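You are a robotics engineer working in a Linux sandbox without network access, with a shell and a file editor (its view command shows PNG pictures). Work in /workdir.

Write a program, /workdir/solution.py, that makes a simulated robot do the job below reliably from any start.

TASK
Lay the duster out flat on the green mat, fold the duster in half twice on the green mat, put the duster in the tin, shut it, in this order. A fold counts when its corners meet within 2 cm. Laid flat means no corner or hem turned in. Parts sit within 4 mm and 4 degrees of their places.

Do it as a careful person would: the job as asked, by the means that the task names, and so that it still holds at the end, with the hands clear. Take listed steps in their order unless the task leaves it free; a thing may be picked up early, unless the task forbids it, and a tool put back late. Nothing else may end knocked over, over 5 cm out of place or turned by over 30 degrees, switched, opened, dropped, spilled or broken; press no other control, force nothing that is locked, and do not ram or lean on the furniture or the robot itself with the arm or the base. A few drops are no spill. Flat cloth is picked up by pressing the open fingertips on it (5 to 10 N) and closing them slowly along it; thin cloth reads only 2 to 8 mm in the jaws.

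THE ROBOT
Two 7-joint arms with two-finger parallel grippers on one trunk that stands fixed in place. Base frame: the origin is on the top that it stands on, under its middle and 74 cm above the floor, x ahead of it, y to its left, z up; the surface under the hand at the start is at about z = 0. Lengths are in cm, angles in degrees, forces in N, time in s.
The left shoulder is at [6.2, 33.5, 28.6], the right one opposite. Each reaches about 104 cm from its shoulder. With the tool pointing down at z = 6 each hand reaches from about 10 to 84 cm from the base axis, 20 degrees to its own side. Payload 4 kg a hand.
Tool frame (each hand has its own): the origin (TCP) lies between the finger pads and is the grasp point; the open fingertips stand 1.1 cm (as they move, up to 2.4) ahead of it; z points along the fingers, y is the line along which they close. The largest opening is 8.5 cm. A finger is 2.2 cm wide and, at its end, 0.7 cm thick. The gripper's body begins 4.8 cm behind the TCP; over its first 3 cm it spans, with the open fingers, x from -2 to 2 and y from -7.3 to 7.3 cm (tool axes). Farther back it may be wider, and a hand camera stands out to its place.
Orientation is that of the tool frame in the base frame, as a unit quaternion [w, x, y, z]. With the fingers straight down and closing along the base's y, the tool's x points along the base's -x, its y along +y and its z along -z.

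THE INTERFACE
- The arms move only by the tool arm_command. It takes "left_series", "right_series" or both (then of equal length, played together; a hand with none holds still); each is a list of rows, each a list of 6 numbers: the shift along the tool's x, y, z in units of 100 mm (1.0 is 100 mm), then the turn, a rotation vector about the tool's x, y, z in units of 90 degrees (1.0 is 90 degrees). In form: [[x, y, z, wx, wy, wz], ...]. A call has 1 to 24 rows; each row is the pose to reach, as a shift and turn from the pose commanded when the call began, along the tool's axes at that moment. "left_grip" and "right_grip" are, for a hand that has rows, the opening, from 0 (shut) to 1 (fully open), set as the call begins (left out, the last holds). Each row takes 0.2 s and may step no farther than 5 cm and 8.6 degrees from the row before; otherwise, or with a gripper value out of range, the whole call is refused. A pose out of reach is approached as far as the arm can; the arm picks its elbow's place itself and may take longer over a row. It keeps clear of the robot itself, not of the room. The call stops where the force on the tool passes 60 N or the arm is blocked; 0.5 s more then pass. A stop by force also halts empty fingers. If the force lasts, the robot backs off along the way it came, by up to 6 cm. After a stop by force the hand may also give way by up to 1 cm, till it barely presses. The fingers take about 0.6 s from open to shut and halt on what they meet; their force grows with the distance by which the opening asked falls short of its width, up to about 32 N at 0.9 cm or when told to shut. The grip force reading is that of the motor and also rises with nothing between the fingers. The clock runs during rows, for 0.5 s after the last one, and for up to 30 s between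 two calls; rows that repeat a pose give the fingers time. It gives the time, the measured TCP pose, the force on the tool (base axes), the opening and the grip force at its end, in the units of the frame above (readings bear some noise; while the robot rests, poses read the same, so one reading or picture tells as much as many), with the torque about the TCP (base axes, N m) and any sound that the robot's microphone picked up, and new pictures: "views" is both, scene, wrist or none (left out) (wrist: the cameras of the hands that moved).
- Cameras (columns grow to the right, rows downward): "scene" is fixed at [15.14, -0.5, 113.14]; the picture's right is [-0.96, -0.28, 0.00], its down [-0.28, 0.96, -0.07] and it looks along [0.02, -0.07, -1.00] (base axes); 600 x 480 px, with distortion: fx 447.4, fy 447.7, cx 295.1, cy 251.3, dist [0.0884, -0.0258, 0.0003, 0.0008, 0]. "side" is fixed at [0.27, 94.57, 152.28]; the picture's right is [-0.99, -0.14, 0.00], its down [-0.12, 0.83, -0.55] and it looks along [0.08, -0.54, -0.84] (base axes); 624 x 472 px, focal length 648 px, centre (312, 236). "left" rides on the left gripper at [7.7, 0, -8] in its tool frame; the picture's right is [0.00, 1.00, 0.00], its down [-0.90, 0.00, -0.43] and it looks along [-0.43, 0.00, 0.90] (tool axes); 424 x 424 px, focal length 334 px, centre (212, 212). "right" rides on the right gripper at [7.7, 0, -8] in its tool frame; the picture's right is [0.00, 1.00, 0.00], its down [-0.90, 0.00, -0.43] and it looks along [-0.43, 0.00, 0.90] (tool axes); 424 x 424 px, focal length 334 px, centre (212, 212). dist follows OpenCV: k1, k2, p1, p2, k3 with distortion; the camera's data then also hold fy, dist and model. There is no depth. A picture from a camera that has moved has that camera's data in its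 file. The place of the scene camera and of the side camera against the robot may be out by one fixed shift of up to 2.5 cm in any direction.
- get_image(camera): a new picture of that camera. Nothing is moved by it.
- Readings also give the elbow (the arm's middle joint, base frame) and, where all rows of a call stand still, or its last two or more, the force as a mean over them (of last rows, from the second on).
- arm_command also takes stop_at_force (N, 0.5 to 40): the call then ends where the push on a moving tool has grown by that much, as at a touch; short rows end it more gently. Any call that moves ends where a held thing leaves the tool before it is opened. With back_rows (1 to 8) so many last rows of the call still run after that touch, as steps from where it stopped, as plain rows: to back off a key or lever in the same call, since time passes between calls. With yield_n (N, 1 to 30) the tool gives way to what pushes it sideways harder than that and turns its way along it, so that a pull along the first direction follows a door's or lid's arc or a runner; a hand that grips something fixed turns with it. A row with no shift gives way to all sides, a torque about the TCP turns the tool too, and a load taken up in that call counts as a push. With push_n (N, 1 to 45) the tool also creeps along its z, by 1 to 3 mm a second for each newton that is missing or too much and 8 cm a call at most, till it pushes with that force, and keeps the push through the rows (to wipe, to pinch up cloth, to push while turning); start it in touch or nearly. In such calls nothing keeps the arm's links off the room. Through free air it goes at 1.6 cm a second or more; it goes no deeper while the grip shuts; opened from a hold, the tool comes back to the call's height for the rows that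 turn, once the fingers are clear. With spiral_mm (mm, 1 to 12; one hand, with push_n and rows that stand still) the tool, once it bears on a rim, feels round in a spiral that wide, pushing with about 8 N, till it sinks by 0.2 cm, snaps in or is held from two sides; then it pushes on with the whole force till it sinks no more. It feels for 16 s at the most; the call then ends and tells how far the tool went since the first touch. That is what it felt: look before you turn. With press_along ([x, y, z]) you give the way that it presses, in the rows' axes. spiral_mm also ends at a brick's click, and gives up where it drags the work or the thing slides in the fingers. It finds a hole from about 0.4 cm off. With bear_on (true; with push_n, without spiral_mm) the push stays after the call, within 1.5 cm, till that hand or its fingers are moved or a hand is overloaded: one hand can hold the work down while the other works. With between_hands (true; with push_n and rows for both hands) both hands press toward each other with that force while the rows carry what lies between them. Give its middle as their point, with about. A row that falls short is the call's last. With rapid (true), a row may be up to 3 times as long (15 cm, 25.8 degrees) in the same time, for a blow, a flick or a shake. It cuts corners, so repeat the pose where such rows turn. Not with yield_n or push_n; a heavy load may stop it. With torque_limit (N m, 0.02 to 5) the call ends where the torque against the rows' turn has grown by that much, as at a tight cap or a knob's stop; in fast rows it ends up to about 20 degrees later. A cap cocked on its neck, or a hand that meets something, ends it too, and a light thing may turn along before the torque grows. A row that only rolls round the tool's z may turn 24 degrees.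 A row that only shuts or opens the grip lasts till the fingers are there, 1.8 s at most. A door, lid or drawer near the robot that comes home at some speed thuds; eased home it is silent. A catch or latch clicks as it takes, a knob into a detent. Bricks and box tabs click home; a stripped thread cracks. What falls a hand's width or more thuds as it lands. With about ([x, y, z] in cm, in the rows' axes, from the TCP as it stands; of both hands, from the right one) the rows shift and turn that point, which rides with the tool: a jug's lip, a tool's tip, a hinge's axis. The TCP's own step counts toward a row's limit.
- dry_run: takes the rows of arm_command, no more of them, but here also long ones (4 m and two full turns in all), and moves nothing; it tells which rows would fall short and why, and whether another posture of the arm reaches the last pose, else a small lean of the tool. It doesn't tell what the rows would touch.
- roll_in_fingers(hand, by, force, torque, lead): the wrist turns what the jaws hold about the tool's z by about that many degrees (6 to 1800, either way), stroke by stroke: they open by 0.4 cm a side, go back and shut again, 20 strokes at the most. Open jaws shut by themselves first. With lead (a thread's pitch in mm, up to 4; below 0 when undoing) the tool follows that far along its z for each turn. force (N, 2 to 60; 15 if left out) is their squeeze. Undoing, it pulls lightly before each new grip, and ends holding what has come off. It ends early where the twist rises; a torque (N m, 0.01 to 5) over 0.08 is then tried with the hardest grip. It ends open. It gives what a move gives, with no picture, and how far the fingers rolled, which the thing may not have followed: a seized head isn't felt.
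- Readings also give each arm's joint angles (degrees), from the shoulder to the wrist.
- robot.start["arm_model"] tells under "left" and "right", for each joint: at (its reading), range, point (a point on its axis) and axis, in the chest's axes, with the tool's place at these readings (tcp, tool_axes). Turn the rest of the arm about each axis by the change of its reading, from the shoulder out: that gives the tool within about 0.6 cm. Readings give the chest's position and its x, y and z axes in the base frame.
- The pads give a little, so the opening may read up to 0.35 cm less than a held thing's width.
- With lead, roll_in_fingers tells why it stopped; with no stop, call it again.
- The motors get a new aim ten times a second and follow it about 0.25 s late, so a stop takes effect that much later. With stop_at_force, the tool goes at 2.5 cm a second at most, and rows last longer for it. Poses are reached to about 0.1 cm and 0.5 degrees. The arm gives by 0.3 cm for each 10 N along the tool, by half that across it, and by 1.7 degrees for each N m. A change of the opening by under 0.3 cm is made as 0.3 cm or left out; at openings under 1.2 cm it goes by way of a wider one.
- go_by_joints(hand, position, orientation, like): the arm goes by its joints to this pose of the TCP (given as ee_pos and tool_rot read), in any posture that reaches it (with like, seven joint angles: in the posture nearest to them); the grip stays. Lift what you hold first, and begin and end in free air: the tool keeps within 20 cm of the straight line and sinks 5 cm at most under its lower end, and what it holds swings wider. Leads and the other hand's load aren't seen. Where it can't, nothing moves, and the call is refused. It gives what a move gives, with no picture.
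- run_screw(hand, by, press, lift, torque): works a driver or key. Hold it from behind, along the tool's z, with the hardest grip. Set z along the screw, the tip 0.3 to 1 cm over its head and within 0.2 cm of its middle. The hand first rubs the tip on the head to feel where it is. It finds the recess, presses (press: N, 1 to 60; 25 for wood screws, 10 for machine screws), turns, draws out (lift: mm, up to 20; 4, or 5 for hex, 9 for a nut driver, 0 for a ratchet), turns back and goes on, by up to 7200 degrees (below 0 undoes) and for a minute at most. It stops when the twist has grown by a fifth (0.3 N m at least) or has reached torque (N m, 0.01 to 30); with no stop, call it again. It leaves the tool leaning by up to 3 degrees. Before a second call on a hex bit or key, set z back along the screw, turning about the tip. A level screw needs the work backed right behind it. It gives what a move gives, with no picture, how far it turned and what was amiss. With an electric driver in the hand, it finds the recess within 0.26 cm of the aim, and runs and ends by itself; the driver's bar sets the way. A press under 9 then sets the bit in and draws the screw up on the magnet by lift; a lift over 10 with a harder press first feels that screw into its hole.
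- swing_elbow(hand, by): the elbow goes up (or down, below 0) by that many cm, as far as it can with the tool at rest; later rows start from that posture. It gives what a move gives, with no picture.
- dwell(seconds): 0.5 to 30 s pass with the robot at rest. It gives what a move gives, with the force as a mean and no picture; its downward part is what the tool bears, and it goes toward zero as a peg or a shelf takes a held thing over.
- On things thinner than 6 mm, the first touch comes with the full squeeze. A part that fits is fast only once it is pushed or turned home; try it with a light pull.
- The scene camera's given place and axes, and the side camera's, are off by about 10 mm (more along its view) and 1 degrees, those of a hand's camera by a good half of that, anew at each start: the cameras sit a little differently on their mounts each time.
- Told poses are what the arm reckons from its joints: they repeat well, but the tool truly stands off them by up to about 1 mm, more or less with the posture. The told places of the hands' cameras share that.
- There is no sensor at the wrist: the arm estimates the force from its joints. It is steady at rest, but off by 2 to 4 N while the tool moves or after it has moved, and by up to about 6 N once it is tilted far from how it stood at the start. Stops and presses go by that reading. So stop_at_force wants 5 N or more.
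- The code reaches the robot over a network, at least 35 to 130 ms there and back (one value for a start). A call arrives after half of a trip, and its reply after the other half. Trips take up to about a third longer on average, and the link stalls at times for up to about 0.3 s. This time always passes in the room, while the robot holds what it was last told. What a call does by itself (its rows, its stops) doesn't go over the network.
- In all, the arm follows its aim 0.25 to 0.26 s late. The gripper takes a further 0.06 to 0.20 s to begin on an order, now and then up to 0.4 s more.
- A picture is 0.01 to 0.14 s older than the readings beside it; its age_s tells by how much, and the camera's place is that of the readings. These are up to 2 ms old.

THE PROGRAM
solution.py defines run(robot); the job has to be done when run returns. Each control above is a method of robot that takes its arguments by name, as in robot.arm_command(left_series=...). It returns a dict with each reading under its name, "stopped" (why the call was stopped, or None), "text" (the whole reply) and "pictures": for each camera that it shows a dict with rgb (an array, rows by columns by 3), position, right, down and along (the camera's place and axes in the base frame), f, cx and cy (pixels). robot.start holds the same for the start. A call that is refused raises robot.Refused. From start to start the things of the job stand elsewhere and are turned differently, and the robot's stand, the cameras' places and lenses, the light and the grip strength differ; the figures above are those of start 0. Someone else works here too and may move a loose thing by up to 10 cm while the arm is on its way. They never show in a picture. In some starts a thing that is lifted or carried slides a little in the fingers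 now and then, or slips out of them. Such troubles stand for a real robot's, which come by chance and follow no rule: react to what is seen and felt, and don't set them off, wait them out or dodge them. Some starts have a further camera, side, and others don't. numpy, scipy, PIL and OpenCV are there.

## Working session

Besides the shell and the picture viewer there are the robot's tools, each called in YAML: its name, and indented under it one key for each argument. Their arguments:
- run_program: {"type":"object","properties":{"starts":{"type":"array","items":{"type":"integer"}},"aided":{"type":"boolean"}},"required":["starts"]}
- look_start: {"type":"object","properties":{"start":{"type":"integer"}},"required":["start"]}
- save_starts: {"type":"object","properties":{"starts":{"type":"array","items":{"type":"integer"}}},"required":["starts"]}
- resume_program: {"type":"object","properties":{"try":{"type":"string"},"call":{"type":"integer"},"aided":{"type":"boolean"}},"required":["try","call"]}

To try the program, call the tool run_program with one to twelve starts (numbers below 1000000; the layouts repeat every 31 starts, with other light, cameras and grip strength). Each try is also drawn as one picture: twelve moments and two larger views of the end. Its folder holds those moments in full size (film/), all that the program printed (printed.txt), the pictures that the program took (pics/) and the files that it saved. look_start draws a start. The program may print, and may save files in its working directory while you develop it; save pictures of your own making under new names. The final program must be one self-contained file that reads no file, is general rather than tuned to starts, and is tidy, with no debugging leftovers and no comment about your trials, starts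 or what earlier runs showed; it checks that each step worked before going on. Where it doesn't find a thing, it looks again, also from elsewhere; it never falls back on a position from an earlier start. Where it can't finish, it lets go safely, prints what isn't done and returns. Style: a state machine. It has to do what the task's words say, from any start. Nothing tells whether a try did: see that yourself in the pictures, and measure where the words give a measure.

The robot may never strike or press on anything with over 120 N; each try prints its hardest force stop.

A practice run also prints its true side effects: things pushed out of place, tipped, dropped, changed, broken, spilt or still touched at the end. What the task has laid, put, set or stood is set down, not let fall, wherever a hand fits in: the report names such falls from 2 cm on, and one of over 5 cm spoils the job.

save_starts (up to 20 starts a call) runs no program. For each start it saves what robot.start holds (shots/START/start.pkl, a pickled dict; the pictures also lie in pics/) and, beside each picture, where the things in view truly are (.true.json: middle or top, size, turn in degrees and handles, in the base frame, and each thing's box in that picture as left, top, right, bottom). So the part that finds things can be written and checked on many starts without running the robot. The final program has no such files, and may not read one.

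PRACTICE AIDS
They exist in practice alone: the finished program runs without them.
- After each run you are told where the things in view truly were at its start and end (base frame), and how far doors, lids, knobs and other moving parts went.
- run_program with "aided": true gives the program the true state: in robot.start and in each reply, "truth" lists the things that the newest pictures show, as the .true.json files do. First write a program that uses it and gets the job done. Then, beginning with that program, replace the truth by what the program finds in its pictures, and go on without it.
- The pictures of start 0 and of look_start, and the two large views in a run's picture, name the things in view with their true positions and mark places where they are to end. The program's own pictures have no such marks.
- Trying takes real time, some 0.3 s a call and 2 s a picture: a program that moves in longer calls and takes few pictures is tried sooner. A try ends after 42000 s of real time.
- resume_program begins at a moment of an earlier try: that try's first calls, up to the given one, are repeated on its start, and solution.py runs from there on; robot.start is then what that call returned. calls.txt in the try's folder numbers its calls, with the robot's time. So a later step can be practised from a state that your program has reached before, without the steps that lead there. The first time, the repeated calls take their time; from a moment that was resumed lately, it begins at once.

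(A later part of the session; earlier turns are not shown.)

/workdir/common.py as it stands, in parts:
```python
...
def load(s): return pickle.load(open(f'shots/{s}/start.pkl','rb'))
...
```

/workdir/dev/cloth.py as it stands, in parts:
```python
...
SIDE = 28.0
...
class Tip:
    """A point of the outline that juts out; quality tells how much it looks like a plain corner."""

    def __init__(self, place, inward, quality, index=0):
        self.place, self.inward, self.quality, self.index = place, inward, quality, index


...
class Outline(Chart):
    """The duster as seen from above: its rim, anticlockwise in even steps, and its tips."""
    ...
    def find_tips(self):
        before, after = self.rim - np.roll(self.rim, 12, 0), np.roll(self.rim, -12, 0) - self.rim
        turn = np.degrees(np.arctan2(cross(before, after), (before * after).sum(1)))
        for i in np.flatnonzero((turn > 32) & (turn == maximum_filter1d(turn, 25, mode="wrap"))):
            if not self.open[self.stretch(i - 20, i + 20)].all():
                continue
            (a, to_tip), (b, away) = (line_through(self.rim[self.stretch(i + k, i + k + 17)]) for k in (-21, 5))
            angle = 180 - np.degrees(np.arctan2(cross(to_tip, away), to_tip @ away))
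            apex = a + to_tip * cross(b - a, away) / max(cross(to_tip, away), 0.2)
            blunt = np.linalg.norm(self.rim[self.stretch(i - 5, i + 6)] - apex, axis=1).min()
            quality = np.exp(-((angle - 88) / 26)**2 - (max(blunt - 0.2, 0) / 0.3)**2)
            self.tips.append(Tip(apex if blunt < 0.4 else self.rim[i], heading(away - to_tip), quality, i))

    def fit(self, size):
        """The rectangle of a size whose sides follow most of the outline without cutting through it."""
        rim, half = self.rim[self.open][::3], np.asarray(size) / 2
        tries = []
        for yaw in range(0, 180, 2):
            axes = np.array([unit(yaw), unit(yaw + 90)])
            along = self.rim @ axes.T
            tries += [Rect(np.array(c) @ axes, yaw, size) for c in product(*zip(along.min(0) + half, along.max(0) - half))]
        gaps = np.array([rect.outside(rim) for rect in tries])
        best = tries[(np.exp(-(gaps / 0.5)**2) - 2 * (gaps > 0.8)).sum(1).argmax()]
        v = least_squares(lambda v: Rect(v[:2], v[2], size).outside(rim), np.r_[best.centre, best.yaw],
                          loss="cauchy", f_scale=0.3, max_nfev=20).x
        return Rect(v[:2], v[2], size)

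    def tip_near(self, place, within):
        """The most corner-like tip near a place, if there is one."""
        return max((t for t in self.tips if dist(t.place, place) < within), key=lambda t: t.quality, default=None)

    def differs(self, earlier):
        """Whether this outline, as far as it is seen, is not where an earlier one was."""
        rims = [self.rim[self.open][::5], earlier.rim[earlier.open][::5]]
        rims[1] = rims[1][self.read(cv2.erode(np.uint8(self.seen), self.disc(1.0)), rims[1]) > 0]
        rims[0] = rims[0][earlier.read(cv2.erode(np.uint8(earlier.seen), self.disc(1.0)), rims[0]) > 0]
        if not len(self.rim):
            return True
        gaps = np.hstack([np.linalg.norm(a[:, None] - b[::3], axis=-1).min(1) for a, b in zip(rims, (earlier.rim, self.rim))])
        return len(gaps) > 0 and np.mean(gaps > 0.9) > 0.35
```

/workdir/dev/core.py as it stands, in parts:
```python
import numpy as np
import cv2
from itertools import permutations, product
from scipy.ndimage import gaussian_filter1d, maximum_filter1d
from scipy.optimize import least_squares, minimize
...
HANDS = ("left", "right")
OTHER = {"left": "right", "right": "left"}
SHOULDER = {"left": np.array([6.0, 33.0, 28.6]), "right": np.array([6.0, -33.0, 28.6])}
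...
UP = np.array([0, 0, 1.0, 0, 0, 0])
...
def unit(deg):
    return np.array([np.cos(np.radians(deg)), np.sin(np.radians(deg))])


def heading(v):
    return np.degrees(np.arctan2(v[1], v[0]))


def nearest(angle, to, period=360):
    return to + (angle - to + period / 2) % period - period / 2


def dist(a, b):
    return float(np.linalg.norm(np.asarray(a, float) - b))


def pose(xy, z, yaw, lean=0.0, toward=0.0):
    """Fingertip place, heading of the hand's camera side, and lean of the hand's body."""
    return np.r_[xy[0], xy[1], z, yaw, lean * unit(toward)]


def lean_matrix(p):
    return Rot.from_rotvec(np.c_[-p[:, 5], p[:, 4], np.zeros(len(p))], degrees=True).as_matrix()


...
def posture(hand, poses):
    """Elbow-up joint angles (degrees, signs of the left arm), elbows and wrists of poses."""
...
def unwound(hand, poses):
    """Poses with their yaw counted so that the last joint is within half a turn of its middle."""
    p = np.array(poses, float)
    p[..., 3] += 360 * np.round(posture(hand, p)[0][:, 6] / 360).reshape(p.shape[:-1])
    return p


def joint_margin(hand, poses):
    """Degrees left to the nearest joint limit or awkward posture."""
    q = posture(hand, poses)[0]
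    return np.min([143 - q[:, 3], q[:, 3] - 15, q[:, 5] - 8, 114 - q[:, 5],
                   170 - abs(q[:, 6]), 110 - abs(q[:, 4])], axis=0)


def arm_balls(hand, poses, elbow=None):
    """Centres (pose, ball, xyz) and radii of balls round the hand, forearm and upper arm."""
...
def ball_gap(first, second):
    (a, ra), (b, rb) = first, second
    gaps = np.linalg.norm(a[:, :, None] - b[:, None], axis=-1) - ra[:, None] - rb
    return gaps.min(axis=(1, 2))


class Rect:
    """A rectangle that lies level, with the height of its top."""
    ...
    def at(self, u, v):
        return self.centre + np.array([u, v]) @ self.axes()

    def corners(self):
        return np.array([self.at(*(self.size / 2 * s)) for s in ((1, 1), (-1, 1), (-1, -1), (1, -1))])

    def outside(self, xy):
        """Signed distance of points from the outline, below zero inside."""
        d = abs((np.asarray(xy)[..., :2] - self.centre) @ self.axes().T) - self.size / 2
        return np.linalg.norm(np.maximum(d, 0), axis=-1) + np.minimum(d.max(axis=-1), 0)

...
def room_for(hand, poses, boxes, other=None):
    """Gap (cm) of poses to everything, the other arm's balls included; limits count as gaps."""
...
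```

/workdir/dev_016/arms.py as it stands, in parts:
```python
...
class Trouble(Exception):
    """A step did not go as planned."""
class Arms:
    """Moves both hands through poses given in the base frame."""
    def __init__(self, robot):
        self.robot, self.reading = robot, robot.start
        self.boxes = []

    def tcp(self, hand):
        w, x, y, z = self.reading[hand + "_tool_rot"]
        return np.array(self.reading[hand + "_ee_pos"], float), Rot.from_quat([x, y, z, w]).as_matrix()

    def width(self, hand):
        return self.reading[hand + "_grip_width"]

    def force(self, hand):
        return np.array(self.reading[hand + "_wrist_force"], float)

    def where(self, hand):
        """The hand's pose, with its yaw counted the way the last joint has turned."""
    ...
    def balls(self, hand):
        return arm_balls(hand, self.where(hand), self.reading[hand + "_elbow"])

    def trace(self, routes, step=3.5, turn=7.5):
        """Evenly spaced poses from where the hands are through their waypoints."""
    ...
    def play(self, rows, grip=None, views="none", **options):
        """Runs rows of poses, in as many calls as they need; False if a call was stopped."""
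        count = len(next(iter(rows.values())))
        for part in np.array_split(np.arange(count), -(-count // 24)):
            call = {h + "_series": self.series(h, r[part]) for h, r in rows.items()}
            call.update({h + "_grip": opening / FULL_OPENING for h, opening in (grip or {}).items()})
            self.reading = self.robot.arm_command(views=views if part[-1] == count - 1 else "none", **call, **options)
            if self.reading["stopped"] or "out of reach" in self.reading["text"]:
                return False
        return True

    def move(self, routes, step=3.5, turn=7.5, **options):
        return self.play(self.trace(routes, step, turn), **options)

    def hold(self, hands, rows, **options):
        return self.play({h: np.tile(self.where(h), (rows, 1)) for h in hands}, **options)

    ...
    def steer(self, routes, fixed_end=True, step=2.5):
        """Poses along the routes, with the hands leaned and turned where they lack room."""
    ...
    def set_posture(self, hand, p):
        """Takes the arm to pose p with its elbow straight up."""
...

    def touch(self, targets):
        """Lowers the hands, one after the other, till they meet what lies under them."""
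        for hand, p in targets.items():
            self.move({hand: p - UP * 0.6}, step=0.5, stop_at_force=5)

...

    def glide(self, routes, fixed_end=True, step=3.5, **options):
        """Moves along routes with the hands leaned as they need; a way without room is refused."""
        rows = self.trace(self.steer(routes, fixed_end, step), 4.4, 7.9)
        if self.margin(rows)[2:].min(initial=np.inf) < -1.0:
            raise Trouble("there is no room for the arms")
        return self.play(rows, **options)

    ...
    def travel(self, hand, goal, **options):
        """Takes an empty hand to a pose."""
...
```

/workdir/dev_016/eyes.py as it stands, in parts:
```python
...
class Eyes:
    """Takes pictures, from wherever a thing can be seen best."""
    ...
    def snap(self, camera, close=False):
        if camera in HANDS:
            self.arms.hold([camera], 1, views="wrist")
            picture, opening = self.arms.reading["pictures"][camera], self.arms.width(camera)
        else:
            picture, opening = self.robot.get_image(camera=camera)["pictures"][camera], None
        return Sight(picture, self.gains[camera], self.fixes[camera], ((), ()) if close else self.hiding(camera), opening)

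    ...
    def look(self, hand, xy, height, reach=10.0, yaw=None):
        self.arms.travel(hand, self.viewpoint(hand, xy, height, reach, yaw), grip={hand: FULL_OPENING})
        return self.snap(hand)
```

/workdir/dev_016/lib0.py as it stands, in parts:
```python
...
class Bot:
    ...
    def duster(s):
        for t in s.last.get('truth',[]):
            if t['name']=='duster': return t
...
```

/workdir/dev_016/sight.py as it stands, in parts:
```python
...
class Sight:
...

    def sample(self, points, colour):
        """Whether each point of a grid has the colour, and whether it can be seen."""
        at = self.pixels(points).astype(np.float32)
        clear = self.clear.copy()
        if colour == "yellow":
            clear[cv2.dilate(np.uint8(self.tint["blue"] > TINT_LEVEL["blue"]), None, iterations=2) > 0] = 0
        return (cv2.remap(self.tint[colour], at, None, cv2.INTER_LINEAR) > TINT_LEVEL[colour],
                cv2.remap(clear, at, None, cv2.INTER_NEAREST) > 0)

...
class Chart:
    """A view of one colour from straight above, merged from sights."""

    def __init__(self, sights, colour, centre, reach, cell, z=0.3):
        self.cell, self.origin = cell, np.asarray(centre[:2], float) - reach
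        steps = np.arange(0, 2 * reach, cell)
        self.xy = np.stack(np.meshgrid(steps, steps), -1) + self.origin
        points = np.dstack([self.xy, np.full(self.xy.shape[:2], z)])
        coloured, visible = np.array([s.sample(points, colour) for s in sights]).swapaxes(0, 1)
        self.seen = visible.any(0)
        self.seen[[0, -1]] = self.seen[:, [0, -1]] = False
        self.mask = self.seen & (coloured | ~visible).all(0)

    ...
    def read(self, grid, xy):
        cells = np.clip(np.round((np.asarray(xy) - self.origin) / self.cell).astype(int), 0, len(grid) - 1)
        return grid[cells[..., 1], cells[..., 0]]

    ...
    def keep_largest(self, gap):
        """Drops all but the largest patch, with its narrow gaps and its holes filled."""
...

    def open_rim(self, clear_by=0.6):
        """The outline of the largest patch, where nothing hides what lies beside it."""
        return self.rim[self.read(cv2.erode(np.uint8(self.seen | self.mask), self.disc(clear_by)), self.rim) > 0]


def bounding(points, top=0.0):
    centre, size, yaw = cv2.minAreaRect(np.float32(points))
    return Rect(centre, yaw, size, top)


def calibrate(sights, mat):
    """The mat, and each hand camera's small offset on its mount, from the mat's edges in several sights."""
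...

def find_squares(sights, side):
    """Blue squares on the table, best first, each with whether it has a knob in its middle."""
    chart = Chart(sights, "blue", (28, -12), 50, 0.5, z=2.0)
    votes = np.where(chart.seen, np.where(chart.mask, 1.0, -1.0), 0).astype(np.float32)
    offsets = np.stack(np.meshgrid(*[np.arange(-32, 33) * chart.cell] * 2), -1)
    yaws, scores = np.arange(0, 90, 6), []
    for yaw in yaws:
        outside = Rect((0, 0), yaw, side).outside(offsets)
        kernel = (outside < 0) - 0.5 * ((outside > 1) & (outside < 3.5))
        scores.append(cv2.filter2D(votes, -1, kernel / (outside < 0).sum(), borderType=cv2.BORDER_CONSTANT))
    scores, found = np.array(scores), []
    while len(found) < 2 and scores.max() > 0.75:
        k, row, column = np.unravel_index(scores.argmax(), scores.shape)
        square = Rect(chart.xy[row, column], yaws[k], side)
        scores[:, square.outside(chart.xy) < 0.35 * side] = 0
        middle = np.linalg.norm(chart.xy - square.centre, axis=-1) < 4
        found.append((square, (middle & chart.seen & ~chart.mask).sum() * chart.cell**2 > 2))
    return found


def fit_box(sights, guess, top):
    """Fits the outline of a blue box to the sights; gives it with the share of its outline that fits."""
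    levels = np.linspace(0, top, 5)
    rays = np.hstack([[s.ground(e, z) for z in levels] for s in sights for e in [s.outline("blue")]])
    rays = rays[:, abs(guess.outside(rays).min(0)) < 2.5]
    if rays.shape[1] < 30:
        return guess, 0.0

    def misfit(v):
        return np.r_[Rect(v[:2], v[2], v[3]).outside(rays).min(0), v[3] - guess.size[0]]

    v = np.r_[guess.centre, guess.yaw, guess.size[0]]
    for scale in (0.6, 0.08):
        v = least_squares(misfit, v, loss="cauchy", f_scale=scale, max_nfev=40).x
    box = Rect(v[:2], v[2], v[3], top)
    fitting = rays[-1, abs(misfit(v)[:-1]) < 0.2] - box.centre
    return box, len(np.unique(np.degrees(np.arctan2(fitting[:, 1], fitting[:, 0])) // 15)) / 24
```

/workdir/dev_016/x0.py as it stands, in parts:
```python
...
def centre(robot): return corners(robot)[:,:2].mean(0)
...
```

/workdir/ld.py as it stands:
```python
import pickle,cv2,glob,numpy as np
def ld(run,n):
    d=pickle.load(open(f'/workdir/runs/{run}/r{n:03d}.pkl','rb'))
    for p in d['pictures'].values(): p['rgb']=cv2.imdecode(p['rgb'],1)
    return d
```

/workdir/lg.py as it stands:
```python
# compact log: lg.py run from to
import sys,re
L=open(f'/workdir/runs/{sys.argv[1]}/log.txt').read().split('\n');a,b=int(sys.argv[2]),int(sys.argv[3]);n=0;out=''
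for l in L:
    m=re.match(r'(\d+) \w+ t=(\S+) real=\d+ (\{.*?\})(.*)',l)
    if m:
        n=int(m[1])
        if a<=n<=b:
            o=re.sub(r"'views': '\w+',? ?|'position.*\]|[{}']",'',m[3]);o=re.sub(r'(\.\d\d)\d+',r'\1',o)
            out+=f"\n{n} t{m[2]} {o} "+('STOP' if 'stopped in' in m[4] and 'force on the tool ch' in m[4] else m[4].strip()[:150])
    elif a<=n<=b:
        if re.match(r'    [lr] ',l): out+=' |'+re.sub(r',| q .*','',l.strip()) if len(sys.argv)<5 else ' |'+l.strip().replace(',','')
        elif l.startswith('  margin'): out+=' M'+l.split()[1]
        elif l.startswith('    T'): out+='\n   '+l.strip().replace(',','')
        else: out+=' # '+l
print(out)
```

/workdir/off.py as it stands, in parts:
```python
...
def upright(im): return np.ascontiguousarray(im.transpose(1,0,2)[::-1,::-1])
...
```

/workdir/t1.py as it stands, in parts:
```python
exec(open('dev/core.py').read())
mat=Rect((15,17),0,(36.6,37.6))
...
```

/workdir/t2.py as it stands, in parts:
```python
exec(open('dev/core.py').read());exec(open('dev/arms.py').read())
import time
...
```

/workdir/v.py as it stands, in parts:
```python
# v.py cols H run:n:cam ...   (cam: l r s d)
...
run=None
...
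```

```bash
cd /workdir && python3 - <<'E'
from ld import *
d=ld('018_start35',59)
for t in d['truth']:
    if 'tin' in t['name']: print(t)
print(ld('018_start35',57)['text'])
E
python3 v.py 4 440 018_start35 45r 53rd 57r 2>&1 | tail -1 ; python3 v.py 4 440 018_start35 45r 53r 54s 57r
```

```text
{'name': 'tin', 'centre': [50.2, -25.7, 2.5], 'size': [18.6, 18.6, 5.0], 'yaw': -140.0, 'tilt': 0, 'foot_top_z': [0.0, 5.0]}
{'name': 'tin lid', 'centre': [50.4, -25.9, 6.5], 'size': [18.8, 18.8, 3.5], 'yaw': -50.0, 'tilt': 1, 'foot_top_z': [4.6, 8.5]}
time: 406.6
left_ee_pos: [20.01, 61.93, 28.41]
left_tool_rot: [-0.001, 0.866, 0.5, -0.001]
left_wrist_force: [-0.5, -0.5, 1.3]
left_mean force: [-0.53, -0.47, 1.32]
left_wrist_torque: [0.02, 0.13, -0.16]
left_grip_width: 2.48
left_finger_force: 0.0
left_joint angles: [41.5, -14.6, 93.5, 108.8, 15.7, 71.0, -13.1]
left_elbow: [-0.69, 40.52, 69.5]
right_ee_pos: [50.44, -25.9, 9.74]
right_tool_rot: [0.002, 0.939, 0.345, 0.0]
right_wrist_force: [0.6, 0.0, 8.2]
right_mean force: [0.25, -0.22, 7.74]
right_wrist_torque: [0.22, 0.31, 0.02]
right_grip_width: 2.74
right_finger_force: 31.0
right_joint angles: [4.5, 34.1, -6.6, 102.7, 5.6, 43.4, 26.3]
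right_elbow: [29.51, -31.7, 63.51]
right joints allow a turn about the tool's z of: [260.0, -200.0]
chest position: [0.0, -0.0, 28.57]
chest axes: [[1.0, 0.0, 0.0001], [0.0, 1.0, -0.0001], [-0.0001, 0.0001, 1.0]]
KeyError: 'side'
```

View /workdir/m.png

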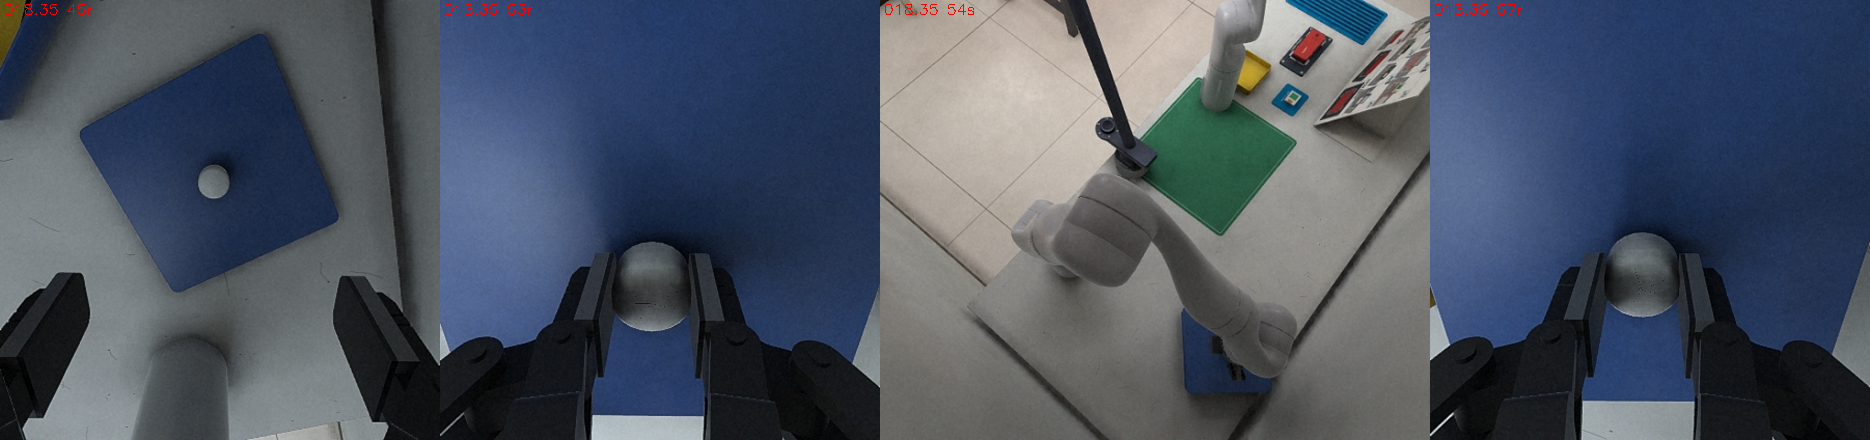

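```bash
cd /workdir && grep -a TROUBLE runs/01[456]*/log.txt; python3 lg.py 016_start58 27 60 | cut -c1-260; python3 - <<'E'
import pickle
s=pickle.load(open('shots/4/start.pkl','rb'))
print([j['range'] for j in s['arm_model']['right']['joints']] if 'joints' in s['arm_model']['right'] else s['arm_model']['right'])
E
```

```text
runs/015_start1/log.txt:TROUBLE the duster's corner is not where it was
runs/015_start31/log.txt:TROUBLE the duster slipped out of the fingers
runs/015_start35/log.txt:TROUBLE the left hand does not get through
runs/015_start66/log.txt:TROUBLE the duster slipped out of the fingers
runs/015_start8/log.txt:TROUBLE the duster slipped out of the fingers
runs/015_start94/log.txt:TROUBLE the duster's corner is not where it was
runs/016_start58/log.txt:TROUBLE the duster slipped out of the fingers

27 t81.2 stop_at_force: 8  |r [30.17 -6.78 4.45] F [1.0 -0.7 1.5] w 3.64 0.0
28 t83.0 right_grip: 0.0  |r [30.17 -6.73 4.46] F [1.4 0.0 1.7] w 0.28 16.6 M6.7
29 t86.2   |r [44.97 -12.99 5.94] F [0.3 0.8 -2.2] w 0.28 16.8
   T [[2.5 -13.4 0.1] [6.7 -24.6 1.6] [12.6 -24.0 0.1] [10.4 -2.3 0.2]] top 6.5 open 0.34
30 t87.7 stop_at_force: 6 STOP |r [45.08 -12.87 4.95] F [2.1 -1.3 -1.4] w 0.28 16.2
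31 t89.3 right_grip: 0.35  |r [45.08 -12.86 4.95] F [1.3 -2.5 1.4] w 3.0 0.0
32 t90.5   |r [44.99 -12.92 13.45] F [-1.5 -1.0 1.0] w 3.0 0.1 M7.6
33 t93.4   |r [46.05 -36.02 26.31] F [0.9 -0.3 1.0] w 3.0 0.1 # MARK first
34 t104.0 hand: left,   |l [8.98 -10.77 18.24] F [1.2 -0.9 -0.2] w 8.53 0.1
35 t105.5 left_grip: 0.42  |l [8.96 -10.85 13.55] F [0.9 -0.1 -0.4] w 3.6 0.0
36 t106.2   |l [8.96 -10.86 13.57] F [0.9 -0.1 -0.5] w 3.6 0.0
   T [[2.5 -13.4 0.1] [6.7 -24.6 1.6] [12.6 -24.0 0.1] [10.4 -2.3 0.2]] top 6.5 open 0.34 M0.1
37 t107.4   |l [9.82 -5.87 6.58] F [0.6 -1.4 0.0] w 3.6 0.1 M0.1
38 t108.4 left_grip: 0.42  |l [9.81 -5.89 3.54] F [1.4 0.1 -0.6] w 3.6 0.0 M0.6
39 t109.8 stop_at_force: 5 STOP |l [9.79 -5.9 2.62] F [-0.1 -0.2 1.7] w 3.6 0.3 M0.8
40 t111.0 push_n: 6.9  |l [9.78 -5.93 2.58] F [0.2 1.0 5.8] w 3.6 0.5 M0.8
41 t117.6 left_grip: 0.0, push_n: 6.9  |l [9.83 -6.01 2.7] F [0.7 -0.2 6.5] w 0.15 6.7 M1.6
42 t120.6  stopped in row 11 (left hand): the held thing left the tool; the commanded pose is now the measured one |l [17.17 0.53 3.21] F [1.0 -1.9 -0.4] w 0.0 0.1 # TROUBLE the duster slipped out of the fingers
43 tNone camera: scene 
   T [[4.7 -10.0 0.1] [7.6 -23.6 1.2] [17.2 -22.0 0.1] [10.6 -0.6 0.3]] top 5.5 open 0.41 # 
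{'at': [0.34, 11.06, 34.34, 105.48, -6.83, 65.5, -143.64], 'range': [[-175.0, 175.0], [-126.0, 126.0], [-175.0, 175.0], [2.0, 145.0], [-175.0, 175.0], [-117.0, 117.0], [-175.0, 175.0]], 'point': [[6.0, -33.0, -12.83], [6.0, -33.54, 0.0], [10.04, -34.15, 20.65], [14.42, -33.6, 41.23], [30.05, -44.31, 32.52], [37.83, -50.01, 28.13], [37.84, -50.0, 11.38]], 'axis': [[0.0, 0.0, 1.0], [-0.0059, 1.0, 0.0], [-0.1917, -0.0011, -0.9814], [0.5487, 0.829, -0.1082], [-0.733, 0.5393, 0.4145], [0.5926, 0.8055, 0.0001], [-0.0002, 0.0, 1.0]], 'slides': [False, False, False, False, False, False, False], 'tcp': [37.85, -50.0, -2.82], 'tool_axes': [[-1.0, -0.0003, -0.0002], [-0.0003, 1.0, 0.0], [0.0002, 0.0, -1.0]]}
```

```bash
cd /workdir && python3 - <<'E'
import json,glob
for n in range(31):
    T={}
    for f in glob.glob(f'shots/{n}/pics/*.true.json'):
        for t in json.load(open(f))['things']:
            if 'centre' in t: T[t['name']]=t
    g=lambda k:(T[k]['centre'][:2],T[k].get('yaw',0)%90) if k in T else None
    print(n,g('tin'),g('tin lid'),[c[:2] for c in T['duster']['own_corners']] if 'duster' in T else None)
E
```

```text
0 ([44.9, -7.2], 54.0) ([33.5, -42.2], 7.0) [[6.0, -10.5], [10.5, -23.5], [14.7, -23.5], [12.4, -1.9]]
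1 ([43.8, -6.2], 14.0) ([40.9, -32.4], 5.0) [[0.4, -10.9], [0.7, -24.5], [6.0, -25.1], [10.7, -6.0]]
2 ([42.1, -11.9], 21.0) ([27.0, -42.7], 46.0) [[2.1, -11.6], [3.3, -24.8], [6.3, -25.8], [14.4, -6.0]]
3 ([40.0, -9.5], 17.0) ([31.8, -34.5], 77.0) [[6.0, -12.4], [7.4, -27.2], [13.6, -26.5], [16.1, -3.4]]
4 ([41.3, -15.0], 40.0) ([27.8, -41.8], 12.0) [[5.4, -13.0], [11.1, -24.6], [14.1, -25.8], [13.3, -2.4]]
5 ([45.0, -8.5], 77.0) ([37.2, -36.5], 27.0) [[2.5, -15.2], [7.8, -26.5], [8.5, -26.4], [12.1, -3.9]]
6 ([38.6, -15.1], 14.0) ([33.2, -42.3], 5.0) [[7.0, -12.4], [9.1, -23.9], [10.9, -25.6], [14.6, -5.8]]
7 ([48.3, -1.7], 23.0) ([38.9, -34.9], 36.0) [[3.7, -15.0], [9.0, -26.4], [13.0, -25.5], [14.0, -2.2]]
8 ([34.8, -1.2], 75.0) ([37.7, -36.8], 24.0) [[4.8, -12.3], [8.7, -26.4], [11.3, -25.2], [14.7, -4.0]]
9 ([43.8, -10.2], 38.0) ([36.9, -37.2], 89.0) [[5.1, -11.8], [12.5, -23.7], [12.6, -24.7], [13.1, -2.9]]
10 ([42.0, -10.4], 20.0) ([32.5, -38.0], 8.0) [[7.5, -13.6], [4.7, -24.4], [7.4, -26.1], [15.8, -4.5]]
11 ([41.4, -9.1], 35.0) ([32.9, -38.6], 17.0) [[6.2, -13.6], [5.0, -26.4], [8.5, -26.6], [14.1, -4.7]]
12 ([46.4, -12.5], 16.0) ([38.1, -39.3], 62.0) [[4.2, -14.1], [10.2, -26.0], [14.6, -26.5], [15.7, -4.3]]
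13 ([45.9, -3.6], 78.0) ([37.1, -37.6], 18.0) [[5.2, -12.3], [7.0, -22.9], [15.6, -25.1], [14.3, -2.1]]
14 ([42.5, -2.8], 45.0) ([23.4, -43.1], 7.0) [[6.4, -14.6], [10.1, -27.7], [17.0, -27.5], [15.0, -5.8]]
15 ([40.8, -14.2], 2.0) ([41.6, -40.0], 34.0) [[6.7, -13.1], [5.7, -26.5], [8.9, -26.9], [12.5, -7.2]]
16 ([37.9, -13.7], 18.0) ([34.2, -42.9], 23.0) [[2.0, -12.1], [3.5, -24.8], [3.7, -22.7], [14.1, -4.4]]
17 ([36.8, -12.3], 8.0) ([41.7, -38.4], 21.0) [[4.5, -13.2], [4.4, -25.8], [6.6, -27.1], [14.0, -6.1]]
18 ([48.5, 1.0], 0.0) ([31.1, -39.0], 61.0) [[1.4, -11.7], [3.3, -25.5], [10.5, -27.0], [10.3, -3.1]]
19 ([32.1, -17.3], 1.0) ([29.7, -44.0], 13.0) [[6.4, -14.6], [10.1, -27.7], [17.0, -27.5], [15.0, -5.8]]
20 ([48.9, 2.0], 79.0) ([39.7, -37.2], 34.0) [[4.9, -11.6], [5.7, -23.6], [12.4, -27.9], [15.7, -4.9]]
21 ([45.0, -9.9], 44.0) ([42.0, -38.3], 36.0) [[5.4, -10.1], [6.1, -22.1], [11.0, -24.4], [14.9, -2.1]]
22 ([36.5, -13.7], 5.0) ([34.8, -42.9], 86.0) [[4.3, -12.2], [3.0, -26.5], [9.0, -27.5], [12.1, -6.0]]
23 ([35.8, -15.5], 0.0) ([42.3, -41.8], 78.0) [[-1.2, -15.0], [3.2, -25.9], [3.2, -25.8], [8.8, -6.4]]
24 ([43.0, -10.1], 56.0) ([40.7, -40.4], 25.0) [[-0.3, -13.9], [-0.1, -26.7], [2.4, -25.2], [12.0, -6.0]]
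25 ([32.7, -11.5], 8.0) ([40.5, -36.8], 87.0) [[5.2, -14.0], [11.4, -25.3], [14.9, -25.4], [15.5, -3.2]]
26 ([37.7, -10.6], 24.0) ([35.0, -40.6], 41.0) [[0.2, -12.2], [1.0, -27.2], [7.6, -26.9], [11.6, -5.5]]
27 ([38.6, -4.6], 12.0) ([36.8, -35.8], 44.0) [[2.5, -13.4], [6.7, -24.6], [12.6, -24.0], [10.4, -2.3]]
28 ([42.9, -3.5], 60.0) ([36.4, -35.2], 26.0) [[2.6, -13.0], [7.7, -24.1], [9.5, -24.4], [14.7, -2.1]]
29 ([42.6, -10.8], 28.0) ([27.1, -41.3], 34.0) [[3.3, -11.7], [3.3, -24.4], [2.1, -23.9], [16.4, -9.0]]
30 ([37.7, -12.9], 6.0) ([22.5, -39.1], 2.0) [[-0.7, -15.0], [4.2, -27.1], [9.6, -25.7], [8.7, -4.5]]
```

```bash
cd /workdir && python3 lg.py 015_start31 80 93 | cut -c1-330;python3 lg.py 015_start66 66 80 | cut -c1-330; python3 lg.py 015_start8 80 94 | cut -c1-330
```

```text
80 t178.1 left_grip: 0.42  |l [32.33 29.32 3.63] F [0.6 -1.3 1.5] w 3.6 0.2
81 t179.5 stop_at_force: 5 STOP |l [32.25 29.4 2.68] F [0.1 -0.3 1.8] w 3.6 0.3
82 t180.7 push_n: 9.0  |l [32.23 29.38 2.64] F [-0.9 -0.1 9.2] w 3.64 1.1
83 t183.5 left_grip: 0.0, push_n: 9.0  |l [32.22 29.34 2.79] F [-2.1 -1.8 8.4] w 0.2 36.6
84 t184.4   |l [32.06 27.21 3.98] F [1.2 -0.2 -0.8] w 0.2 36.3 M7.3
85 t187.6 right_grip: 0.42  |r [25.39 4.48 13.61] F [-1.2 -1.9 -0.2] w 3.64 0.0
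86 t188.3   |r [25.37 4.43 13.62] F [-1.8 -2.0 -0.1] w 3.64 0.1
   T [[30.8 30.2 0.5] [27.0 7.2 0.3] [53.7 3.3 1.7] [52.8 27.8 0.1]] top 3.3 open 0.84
87 t189.7   |r [28.98 8.54 6.57] F [-2.3 -1.3 2.8] w 3.64 0.0
88 t190.6 right_grip: 0.42  |r [29.05 8.62 3.62] F [-1.7 0.9 0.3] w 3.64 0.0
89 t192.0 stop_at_force: 5 STOP |r [28.94 8.55 2.66] F [-1.3 0.6 2.3] w 3.64 0.0
90 t193.2 push_n: 7.8  |r [28.95 8.58 2.63] F [-2.8 -1.6 8.4] w 3.64 0.2
91 t196.1 right_grip: 0.0, push_n: 7.8  |r [29.04 8.67 2.74] F [-1.6 -1.1 8.0] w 0.12 38.2 # MARK lay2 M2.4
92 t201.1   |l [32.36 -0.87 34.29] F [-0.1 0.1 0.1] w 0.2 37.2 |r [13.56 -7.98 34.1] F [-0.9 -0.7 -1.6] w 0.03 38.9
   T [[32.9 1.2 30.3] [12.1 -8.7 29.5] [14.4 -10.9 7.0] [31.1 2.3 11.0]] top 33.2 open 0.19 # TROUBLE the duster slipped out of the fingers
93 tNone camera: scene 
   T [[32.8 1.2 30.3] [12.1 -8.7 29.5] [14.5 -10.4 6.9] [31.2 2.3 11.1]] top 33.2 open 0.19 # 

66 t159.0 stop_at_force: 5 STOP |l [29.17 26.12 2.79] F [-0.9 -0.8 0.0] w 3.6 0.1
67 t160.2 push_n: 6.8  |l [29.15 26.13 2.74] F [0.0 -1.7 7.4] w 3.63 0.3
68 t166.8 left_grip: 0.0, push_n: 6.8  |l [29.28 26.24 2.9] F [2.9 1.5 9.3] w 0.27 11.1
69 t167.9   |l [29.1 23.93 4.14] F [0.7 0.7 -1.3] w 0.27 11.1 M2.4
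70 t171.7 right_grip: 0.42  |r [33.34 -12.15 22.23] F [0.0 -0.9 0.8] w 3.63 0.1
71 t175.3 right_grip: 0.42  |r [30.23 8.58 13.62] F [-0.2 -0.1 0.0] w 3.63 0.1
72 t176.1   |r [30.22 8.56 13.65] F [-0.1 -0.1 -0.1] w 3.63 0.1
   T [[26.8 23.2 0.6] [26.2 6.8 0.6] [53.6 4.6 0.8] [51.5 31.7 0.1]] top 2.8 open 0.78
73 t177.3   |r [27.98 8.29 6.61] F [0.9 0.1 -0.1] w 3.63 0.0
74 t178.3 right_grip: 0.42  |r [28.07 8.25 3.53] F [-0.8 -0.5 1.7] w 3.63 0.1
75 t179.9 stop_at_force: 5 STOP |r [28.07 8.31 2.66] F [1.1 0.3 0.8] w 3.69 0.3
76 t181.1 push_n: 9.2  |r [28.06 8.32 2.62] F [-0.8 -2.8 9.9] w 3.69 0.5
77 t187.6 right_grip: 0.0, push_n: 9.2  |r [28.22 8.35 2.76] F [1.0 -2.7 9.2] w 0.21 9.8 # MARK lay2 M2.0
78 t192.0   |l [32.18 -1.32 34.33] F [-3.7 -1.9 -0.6] w 0.27 10.7 |r [13.89 -8.05 34.01] F [3.5 0.6 -0.3] w 0.12 7.4
   T [[33.8 1.6 28.0] [13.8 -6.3 29.3] [15.6 -9.6 6.7] [33.7 -2.3 8.3]] top 32.9 open 0.17 M2.3
79 t194.0  stopped in row 4 (right hand): the held thing left the tool; the commanded pose is now the measured one |l [33.37 -0.84 29.96] F [-0.1 -0.9 -0.4] w 0.27 10.7 |r [12.78 -8.4 29.87] F [0.0 -0.7 0.9] w 0.0 0.0 # TROUBLE the duster slipped out of the fingers
80 tNone camera: scene 
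   T [[35.3 2.4 23.7] [24.5 -0.1 10.5] [31.5 -3.6 0.1] [33.8 -0.5 4.1]] top 28.6 open 0.15 # 

80 t183.6 right_grip: 0.42  |r [28.92 9.47 3.67] F [2.3 -0.2 1.2] w 3.64 0.0 M0.2
81 t185.0 stop_at_force: 5 STOP |r [28.91 9.52 2.74] F [0.2 -2.6 1.2] w 3.64 0.5 M0.3
82 t186.1 push_n: 8.7  |r [28.93 9.51 2.68] F [-0.3 -4.5 8.9] w 3.67 1.2 M0.4
83 t188.9 right_grip: 0.0, push_n: 8.7  |r [28.94 9.7 2.85] F [2.1 -1.1 8.5] w 0.0 33.6 M-0.4
84 t189.9 right_grip: 0.42  |r [28.92 9.18 8.18] F [0.0 -1.4 -1.5] w 3.6 0.1
85 t191.1 right_grip: 0.42  |r [28.75 9.24 13.63] F [1.0 -1.7 -2.7] w 3.6 0.1
86 t191.8   |r [28.75 9.25 13.59] F [1.0 -1.6 -2.8] w 3.6 0.1
   T [[26.2 25.7 3.9] [27.6 11.7 0.3] [52.4 3.6 0.5] [49.6 30.1 0.4]] top 3.9 open 0.77 M0.7
87 t193.0   |r [27.98 9.25 6.51] F [3.7 1.0 0.8] w 3.6 0.1
88 t193.9 right_grip: 0.42  |r [27.92 9.27 3.63] F [2.6 -1.4 -0.1] w 3.6 0.2
89 t195.3 stop_at_force: 5 STOP |r [28.05 9.25 2.75] F [0.3 -2.9 2.4] w 3.6 0.0
90 t196.5 push_n: 7.4  |r [28.05 9.26 2.73] F [0.5 -3.6 6.7] w 3.6 0.9
91 t203.0 right_grip: 0.0, push_n: 7.4  |r [28.09 9.36 2.91] F [-0.4 -2.1 7.3] w 0.68 4.5 # MARK lay2 M2.1
92 t208.2   |l [31.11 -1.85 34.24] F [-20.1 -6.1 0.9] w 0.29 34.6 |r [14.64 -7.83 34.2] F [21.7 5.6 -1.2] w 0.22 41.2
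   T [[31.9 -0.4 33.5] [12.6 -4.7 27.2] [11.9 -14.0 9.1] [34.6 -7.1 10.6]] top 33.5 open 0.15 M2.3
93 t212.3  stopped in row 13 (left hand): the held thing left the tool; the commanded pose is now the measured one |l [28.48 16.01 19.12] F [0.0 0.8 1.6] w 0.0 15.3 |r [5.26 7.56 18.99] F [2.3 -2.4 -0.1] w 0.22 41.4 # TROUBLE the duster slipped out of the fingers
94 tNone camera: scene 
   T [[11.8 12.5 0.6] [2.1 8.9 11.5] [6.7 -4.1 0.8] [16.9 12.9 0.5]] top 17.3 open 0.27 # 
```

```bash
cd /workdir && cp -r dev dev_025 && python3 - <<'E'
s=open('dev/arms.py').read()
old=s[s.index("    def touch(self, targets):"):s.index("    def glide(self")]
new='''    def touch(self, hand, p, force=5):
        """Lowers a hand toward pose p till it meets something; False if it meets nothing."""
        return not self.move({hand: p}, step=0.5, stop_at_force=force)

    def press(self, hand, poses, push, **options):
        """Runs rows of poses with the hand pushing straight down."""
        return self.play({hand: np.array(poses)}, push_n=float(np.clip(push, 2, 40)),
                         press_along=(-self.tcp(hand)[1][2]).tolist(), **options)

    def bear_on(self, hand, p, opening, push):
        """Sets the fingertips on what lies at pose p; gives the force reading that stands for no push."""
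        self.move({hand: [p + 4 * UP, p + UP]}, step=2.5, grip={hand: opening}, stop_at_force=None)
        zero = np.clip(self.force(hand)[2], -1, 4)
        self.touch(hand, p - 1.6 * UP)
        self.press(hand, [self.where(hand)] * 2, zero + push)
        return zero

    def pinch(self, hand, p, opening, push):
        """Presses the open fingertips down at pose p and closes them along what they stand on."""
        zero = self.bear_on(hand, p, opening, push)
        self.press(hand, [self.where(hand)] * 3, zero + push, grip={hand: 1.4})
        self.press(hand, [self.where(hand) + pose(0.15 * unit(p[3]), 0, 0)] * 3, zero + 3, grip={hand: 0})
        self.move({hand: self.where(hand) + 0.6 * UP})
        return self.holds(hand)

'''.replace(", stop_at_force=None","")
s=s.replace(old,new)
s=s.replace('''    def force(self, hand):''','''    def holds(self, hand):
        """Whether the fingers are shut on something."""
        return self.shut[hand] and self.width(hand) > 0.015

    def force(self, hand):''')
s=s.replace('''        self.boxes = []
''','''        self.boxes, self.shut = [], dict.fromkeys(HANDS, False)
''')
s=s.replace('''        count = len(next(iter(rows.values())))
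''','''        count = len(next(iter(rows.values())))
        self.shut.update({h: opening == 0 for h, opening in (grip or {}).items()})
''')
open('dev/arms.py','w').write(s)

s=open('dev/sight.py').read()
old=s[s.index("def find_squares"):s.index("def fit_box")]
new='''def find_squares(sights, side, centre, reach, least):
    """Blue squares near a place, best first, each with whether it has a knob in its middle."""
    chart, cloth = (Chart(sights, colour, centre, reach + side, 0.5, z=2.0) for colour in ("blue", "yellow"))
    plain = chart.seen & ~chart.mask & ~cloth.mask
    votes = np.float32(chart.mask) - plain
    offsets = np.stack(np.meshgrid(*[np.arange(-32, 33) * chart.cell] * 2), -1)
    yaws, scores = np.arange(0, 90, 6), []
    for yaw in yaws:
        outside = Rect((0, 0), yaw, side).outside(offsets)
        kernel = (outside < 0) - 0.5 * ((outside > 1) & (outside < 3.5))
        scores.append(cv2.filter2D(votes, -1, kernel / (outside < 0).sum(), borderType=cv2.BORDER_CONSTANT))
    scores, found = np.array(scores) * (np.linalg.norm(chart.xy - centre, axis=-1) < reach), []
    while len(found) < 2 and scores.max() > least:
        k, row, column = np.unravel_index(scores.argmax(), scores.shape)
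        square = Rect(chart.xy[row, column], yaws[k], side)
        scores[:, square.outside(chart.xy) < 0.35 * side] = 0
        middle = np.linalg.norm(chart.xy - square.centre, axis=-1) < 4
        found.append((square, (middle & plain).sum() * chart.cell**2 > 2))
    return found


'''
s=s.replace(old,new)
open('dev/sight.py','w').write(s)
s=open('dev/core.py').read()
s=s.replace("import numpy as np\nimport cv2\nfrom itertools import permutations, product\n","from collections import namedtuple\nfrom itertools import product\n\nimport cv2\nimport numpy as np\n")
s=s.replace('''def lean_matrix(p):''','''def turned(p, xy, turn):
    """Pose p, taken level to another place and turned about the upright."""
    return pose(xy, p[2], p[3] + turn, np.hypot(*p[4:]), heading(p[4:]) + turn)


def lean_matrix(p):''')
s=s.replace('''    def outside(self, xy):''','''    def rim(self, count=3):
        """Points round the outline, so many to a side."""
        corners = self.corners()
        return np.vstack([np.linspace(a, b, count, endpoint=False) for a, b in zip(corners, np.roll(corners, -1, 0))])

    def outside(self, xy):''')
open('dev/core.py','w').write(s)
E
cat > dev/scene.py <<'E'


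# ---------------------------------------------------------------- the things

PARK = {"left": pose((20, 62), 26, 60), "right": pose((46, -36), 24, 0)}
ROOM = [Rect((115, 0), 0, (100, 400), 200), Rect((0, -111), 0, (400, 100), 200), Rect((50, 92), 0, (28, 100), 32)]
SEARCH = np.array([(36, -20), (42, 4), (30, -40), (18, -14), (24, 18)], float)
TIN_SIDE, TIN_HEIGHT, TIN_WALL = 18.6, 5.0, 0.5
LID_HEIGHT = 1.5


class Scene:
    """Finds the things and keeps where they were last seen."""

    def __init__(self, arms, eyes):
        self.arms, self.eyes = arms, eyes
        self.mat = self.tin = self.lid = self.duster = None
        self.mind()

    def mind(self, *boxes):
        """Sets which boxes the arms keep clear of, besides the room."""
        self.arms.boxes = ROOM + list(boxes)

    def park(self, hand):
        if dist(self.arms.where(hand)[:3], PARK[hand][:3]) > 2:
            self.arms.travel(hand, unwound(hand, PARK[hand]))

    def overview(self, colour, least):
        """A colour's largest patch on the work top, from the fixed camera, if need be with the arms aside."""
        for aside in ((), HANDS):
            for hand in aside:
                self.park(hand)
            chart = Chart([self.eyes.snap("scene")], colour, (25, -10), 48, 0.5).keep_largest(2.0)
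            if chart.area > least:
                return chart
        return None

    def find_mat(self):
        """Finds the mat, and by it how the hand cameras sit on their mounts."""
        seen = self.overview("green", 700)
        if seen is None:
            raise Trouble("the mat is not in sight")
        rough = bounding(seen.rim, 0.2)
        corner = max(rough.corners(), key=lambda c: c[0] - c[1])
        near = corner + (rough.centre - corner) * 0.35
        views = {"left": ((near, 32, 8, -140), (near, 26, 8, 50), (rough.centre, 56, 18, -40)),
                 "right": ((rough.centre, 56, 18, 70), (near, 26, 8, -30), (near, 32, 8, 170))}
        sights = []
        for hand, places in views.items():
            self.park(OTHER[hand])
            sights += [(hand, self.eyes.look(hand, *place)) for place in places]
        wide = Chart([sights[2][1], sights[3][1]], "green", rough.centre, 35, 0.4).keep_largest(1.5)
        if wide.area < 700:
            raise Trouble("the mat is not in sight")
        mat, fixes = calibrate(sights, bounding(wide.rim, 0.2))
        self.mat = mat.facing(0)
        self.eyes.fixes.update(fixes)

    def find_boxes(self):
        """Finds the tin and its lid, from as many places as that takes."""
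        self.park("left")
        sights = []
        for place in SEARCH:
            sights.append(self.eyes.look("right", place, 62, 20))
            found = {knob: square for square, knob in find_squares(sights, TIN_SIDE, (30, -15), 45, 0.45)}
            if len(found) == 2:
                self.tin, self.lid = fit_box(sights, found[False], TIN_HEIGHT)[0], fit_box(sights, found[True], LID_HEIGHT)[0]
                return self.mind(self.tin, self.lid)
        raise Trouble("the tin and its lid are not both in sight")

    def measure(self, box, views=2):
        """Looks closely at a box that was seen before, and follows it if it has been moved."""
        self.park("left")
        sights = []
        for _ in range(views + 2):
            yaw = self.arms.where("right")[3] + 150 if sights else None
            sights.append(self.eyes.look("right", box.centre, 32 + box.top, 12, yaw))
            if self.follow(box, sights) > 0.6 and len(sights) >= views:
                return sights
        self.tin = self.lid = None
        raise Trouble("the tin or its lid is not where it was")

    @staticmethod
    def follow(box, sights):
        """Fits a box's place to sights; gives the share of its outline that they bear out."""
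        guesses = [box] + [square for square, _ in find_squares(sights, TIN_SIDE, box.centre, 13, 0.15)[:1]]
        fit, share = max((fit_box(sights, guess, box.top) for guess in guesses), key=lambda f: f[1])
        if share > 0.25:
            box.centre, box.yaw = fit.centre, nearest(fit.yaw, box.yaw, 90)
        return share

    def find_duster(self):
        """The duster's outline, from as many places as it takes to see nearly all of it."""
        if self.duster is None:
            seen = self.overview("yellow", 40)
            self.duster = SEARCH[0] if seen is None else seen.rim.mean(0)
        hand = "left" if self.duster[1] < -8 and self.duster[0] < 25 else "right"
        self.park(OTHER[hand])
        sights, places = [], list(SEARCH)
        while len(sights) < 3 and places:
            yaw = self.arms.where(hand)[3] + 110 if sights else None
            sights.append(self.eyes.look(hand, self.duster, 48, 16, yaw))
            outline = Outline(sights, self.duster, 30)
            if outline.area < 60:
                sights, self.duster = [], places.pop(0)
                continue
            self.duster = outline.centre
            if outline.open.mean() > 0.9:
                break
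        if not sights:
            self.duster = None
            raise Trouble("the duster is not in sight")
        return outline

    def support(self, xy):
        """The height of what cloth lies on at a place."""
        return self.lid.top if self.lid.outside(xy) < 1 else 0.0
E
cat > dev/hands.py <<'E'


# ---------------------------------------------------------------- taking hold of cloth

# How far in from the edge the fingers stand, their opening and push, and whether they stand beside the cloth.
# Fingers on the cloth gather its top layer alone; fingers on both sides of a corner gather all layers.
Pinch = namedtuple("Pinch", "depth opening push beside")
ON_TOP = Pinch(3.0, 3.6, 7.5, False)
AT_HEM = Pinch(2.0, 3.6, 7.5, False)
ROUND_CORNER = Pinch(1.4, 5.8, 4.0, True)
ROUND_PACKET = Pinch(1.9, 6.8, 4.0, True)
PRESSING = Pinch(3.2, 2.0, 5.0, False)
LEANS = np.array([pose((0, 0), 0, 0, lean, toward) for lean in (12, 26) for toward in range(0, 360, 45)] + [0 * UP])


class Hands:
    """The ways in which a hand takes, carries and lets go of cloth."""

    def __init__(self, arms, eyes, scene):
        self.arms, self.eyes, self.scene = arms, eyes, scene

    def options(self, hand, tip, pinch, later=()):
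        """Poses with both fingertips level for a pinch at a tip, the best first, and their costs.

        later holds the (place, turn) pairs that the hand is to go on to.
        """
        spot = tip.place + pinch.depth * unit(tip.inward)
        twists = (0, -10, 10) if pinch.beside else (0, -12, 12, -24, 24)
        side, twist, lean = np.array(list(product((0, 180), twists, range(-22, 33, 6)))).T
        heights = 0.3 + self.scene.support(spot) + 1.1 * np.sin(np.radians(abs(lean)))
        poses = unwound(hand, [pose(spot, z, tip.inward + s + t, l, tip.inward + t)
                               for z, s, t, l in zip(heights, side, twist, lean)])
        room = np.minimum(room_for(hand, poses, self.arms.boxes), room_for(hand, poses + 9 * UP, self.arms.boxes) + 1)
        cost = (twist / 24)**2 + (lean / 14)**2 + pinch.beside * (np.minimum(lean, 0) / 6)**2
        cost = cost + 2 * np.maximum(1.5 - room, 0)**2
        for (xy, turn), yaw in product(later, np.unique(poses[:, 3])):
            ends = pose(xy, 2.5, yaw + turn) + LEANS
            roll = abs(posture(hand, ends[-1])[0][0, 6])
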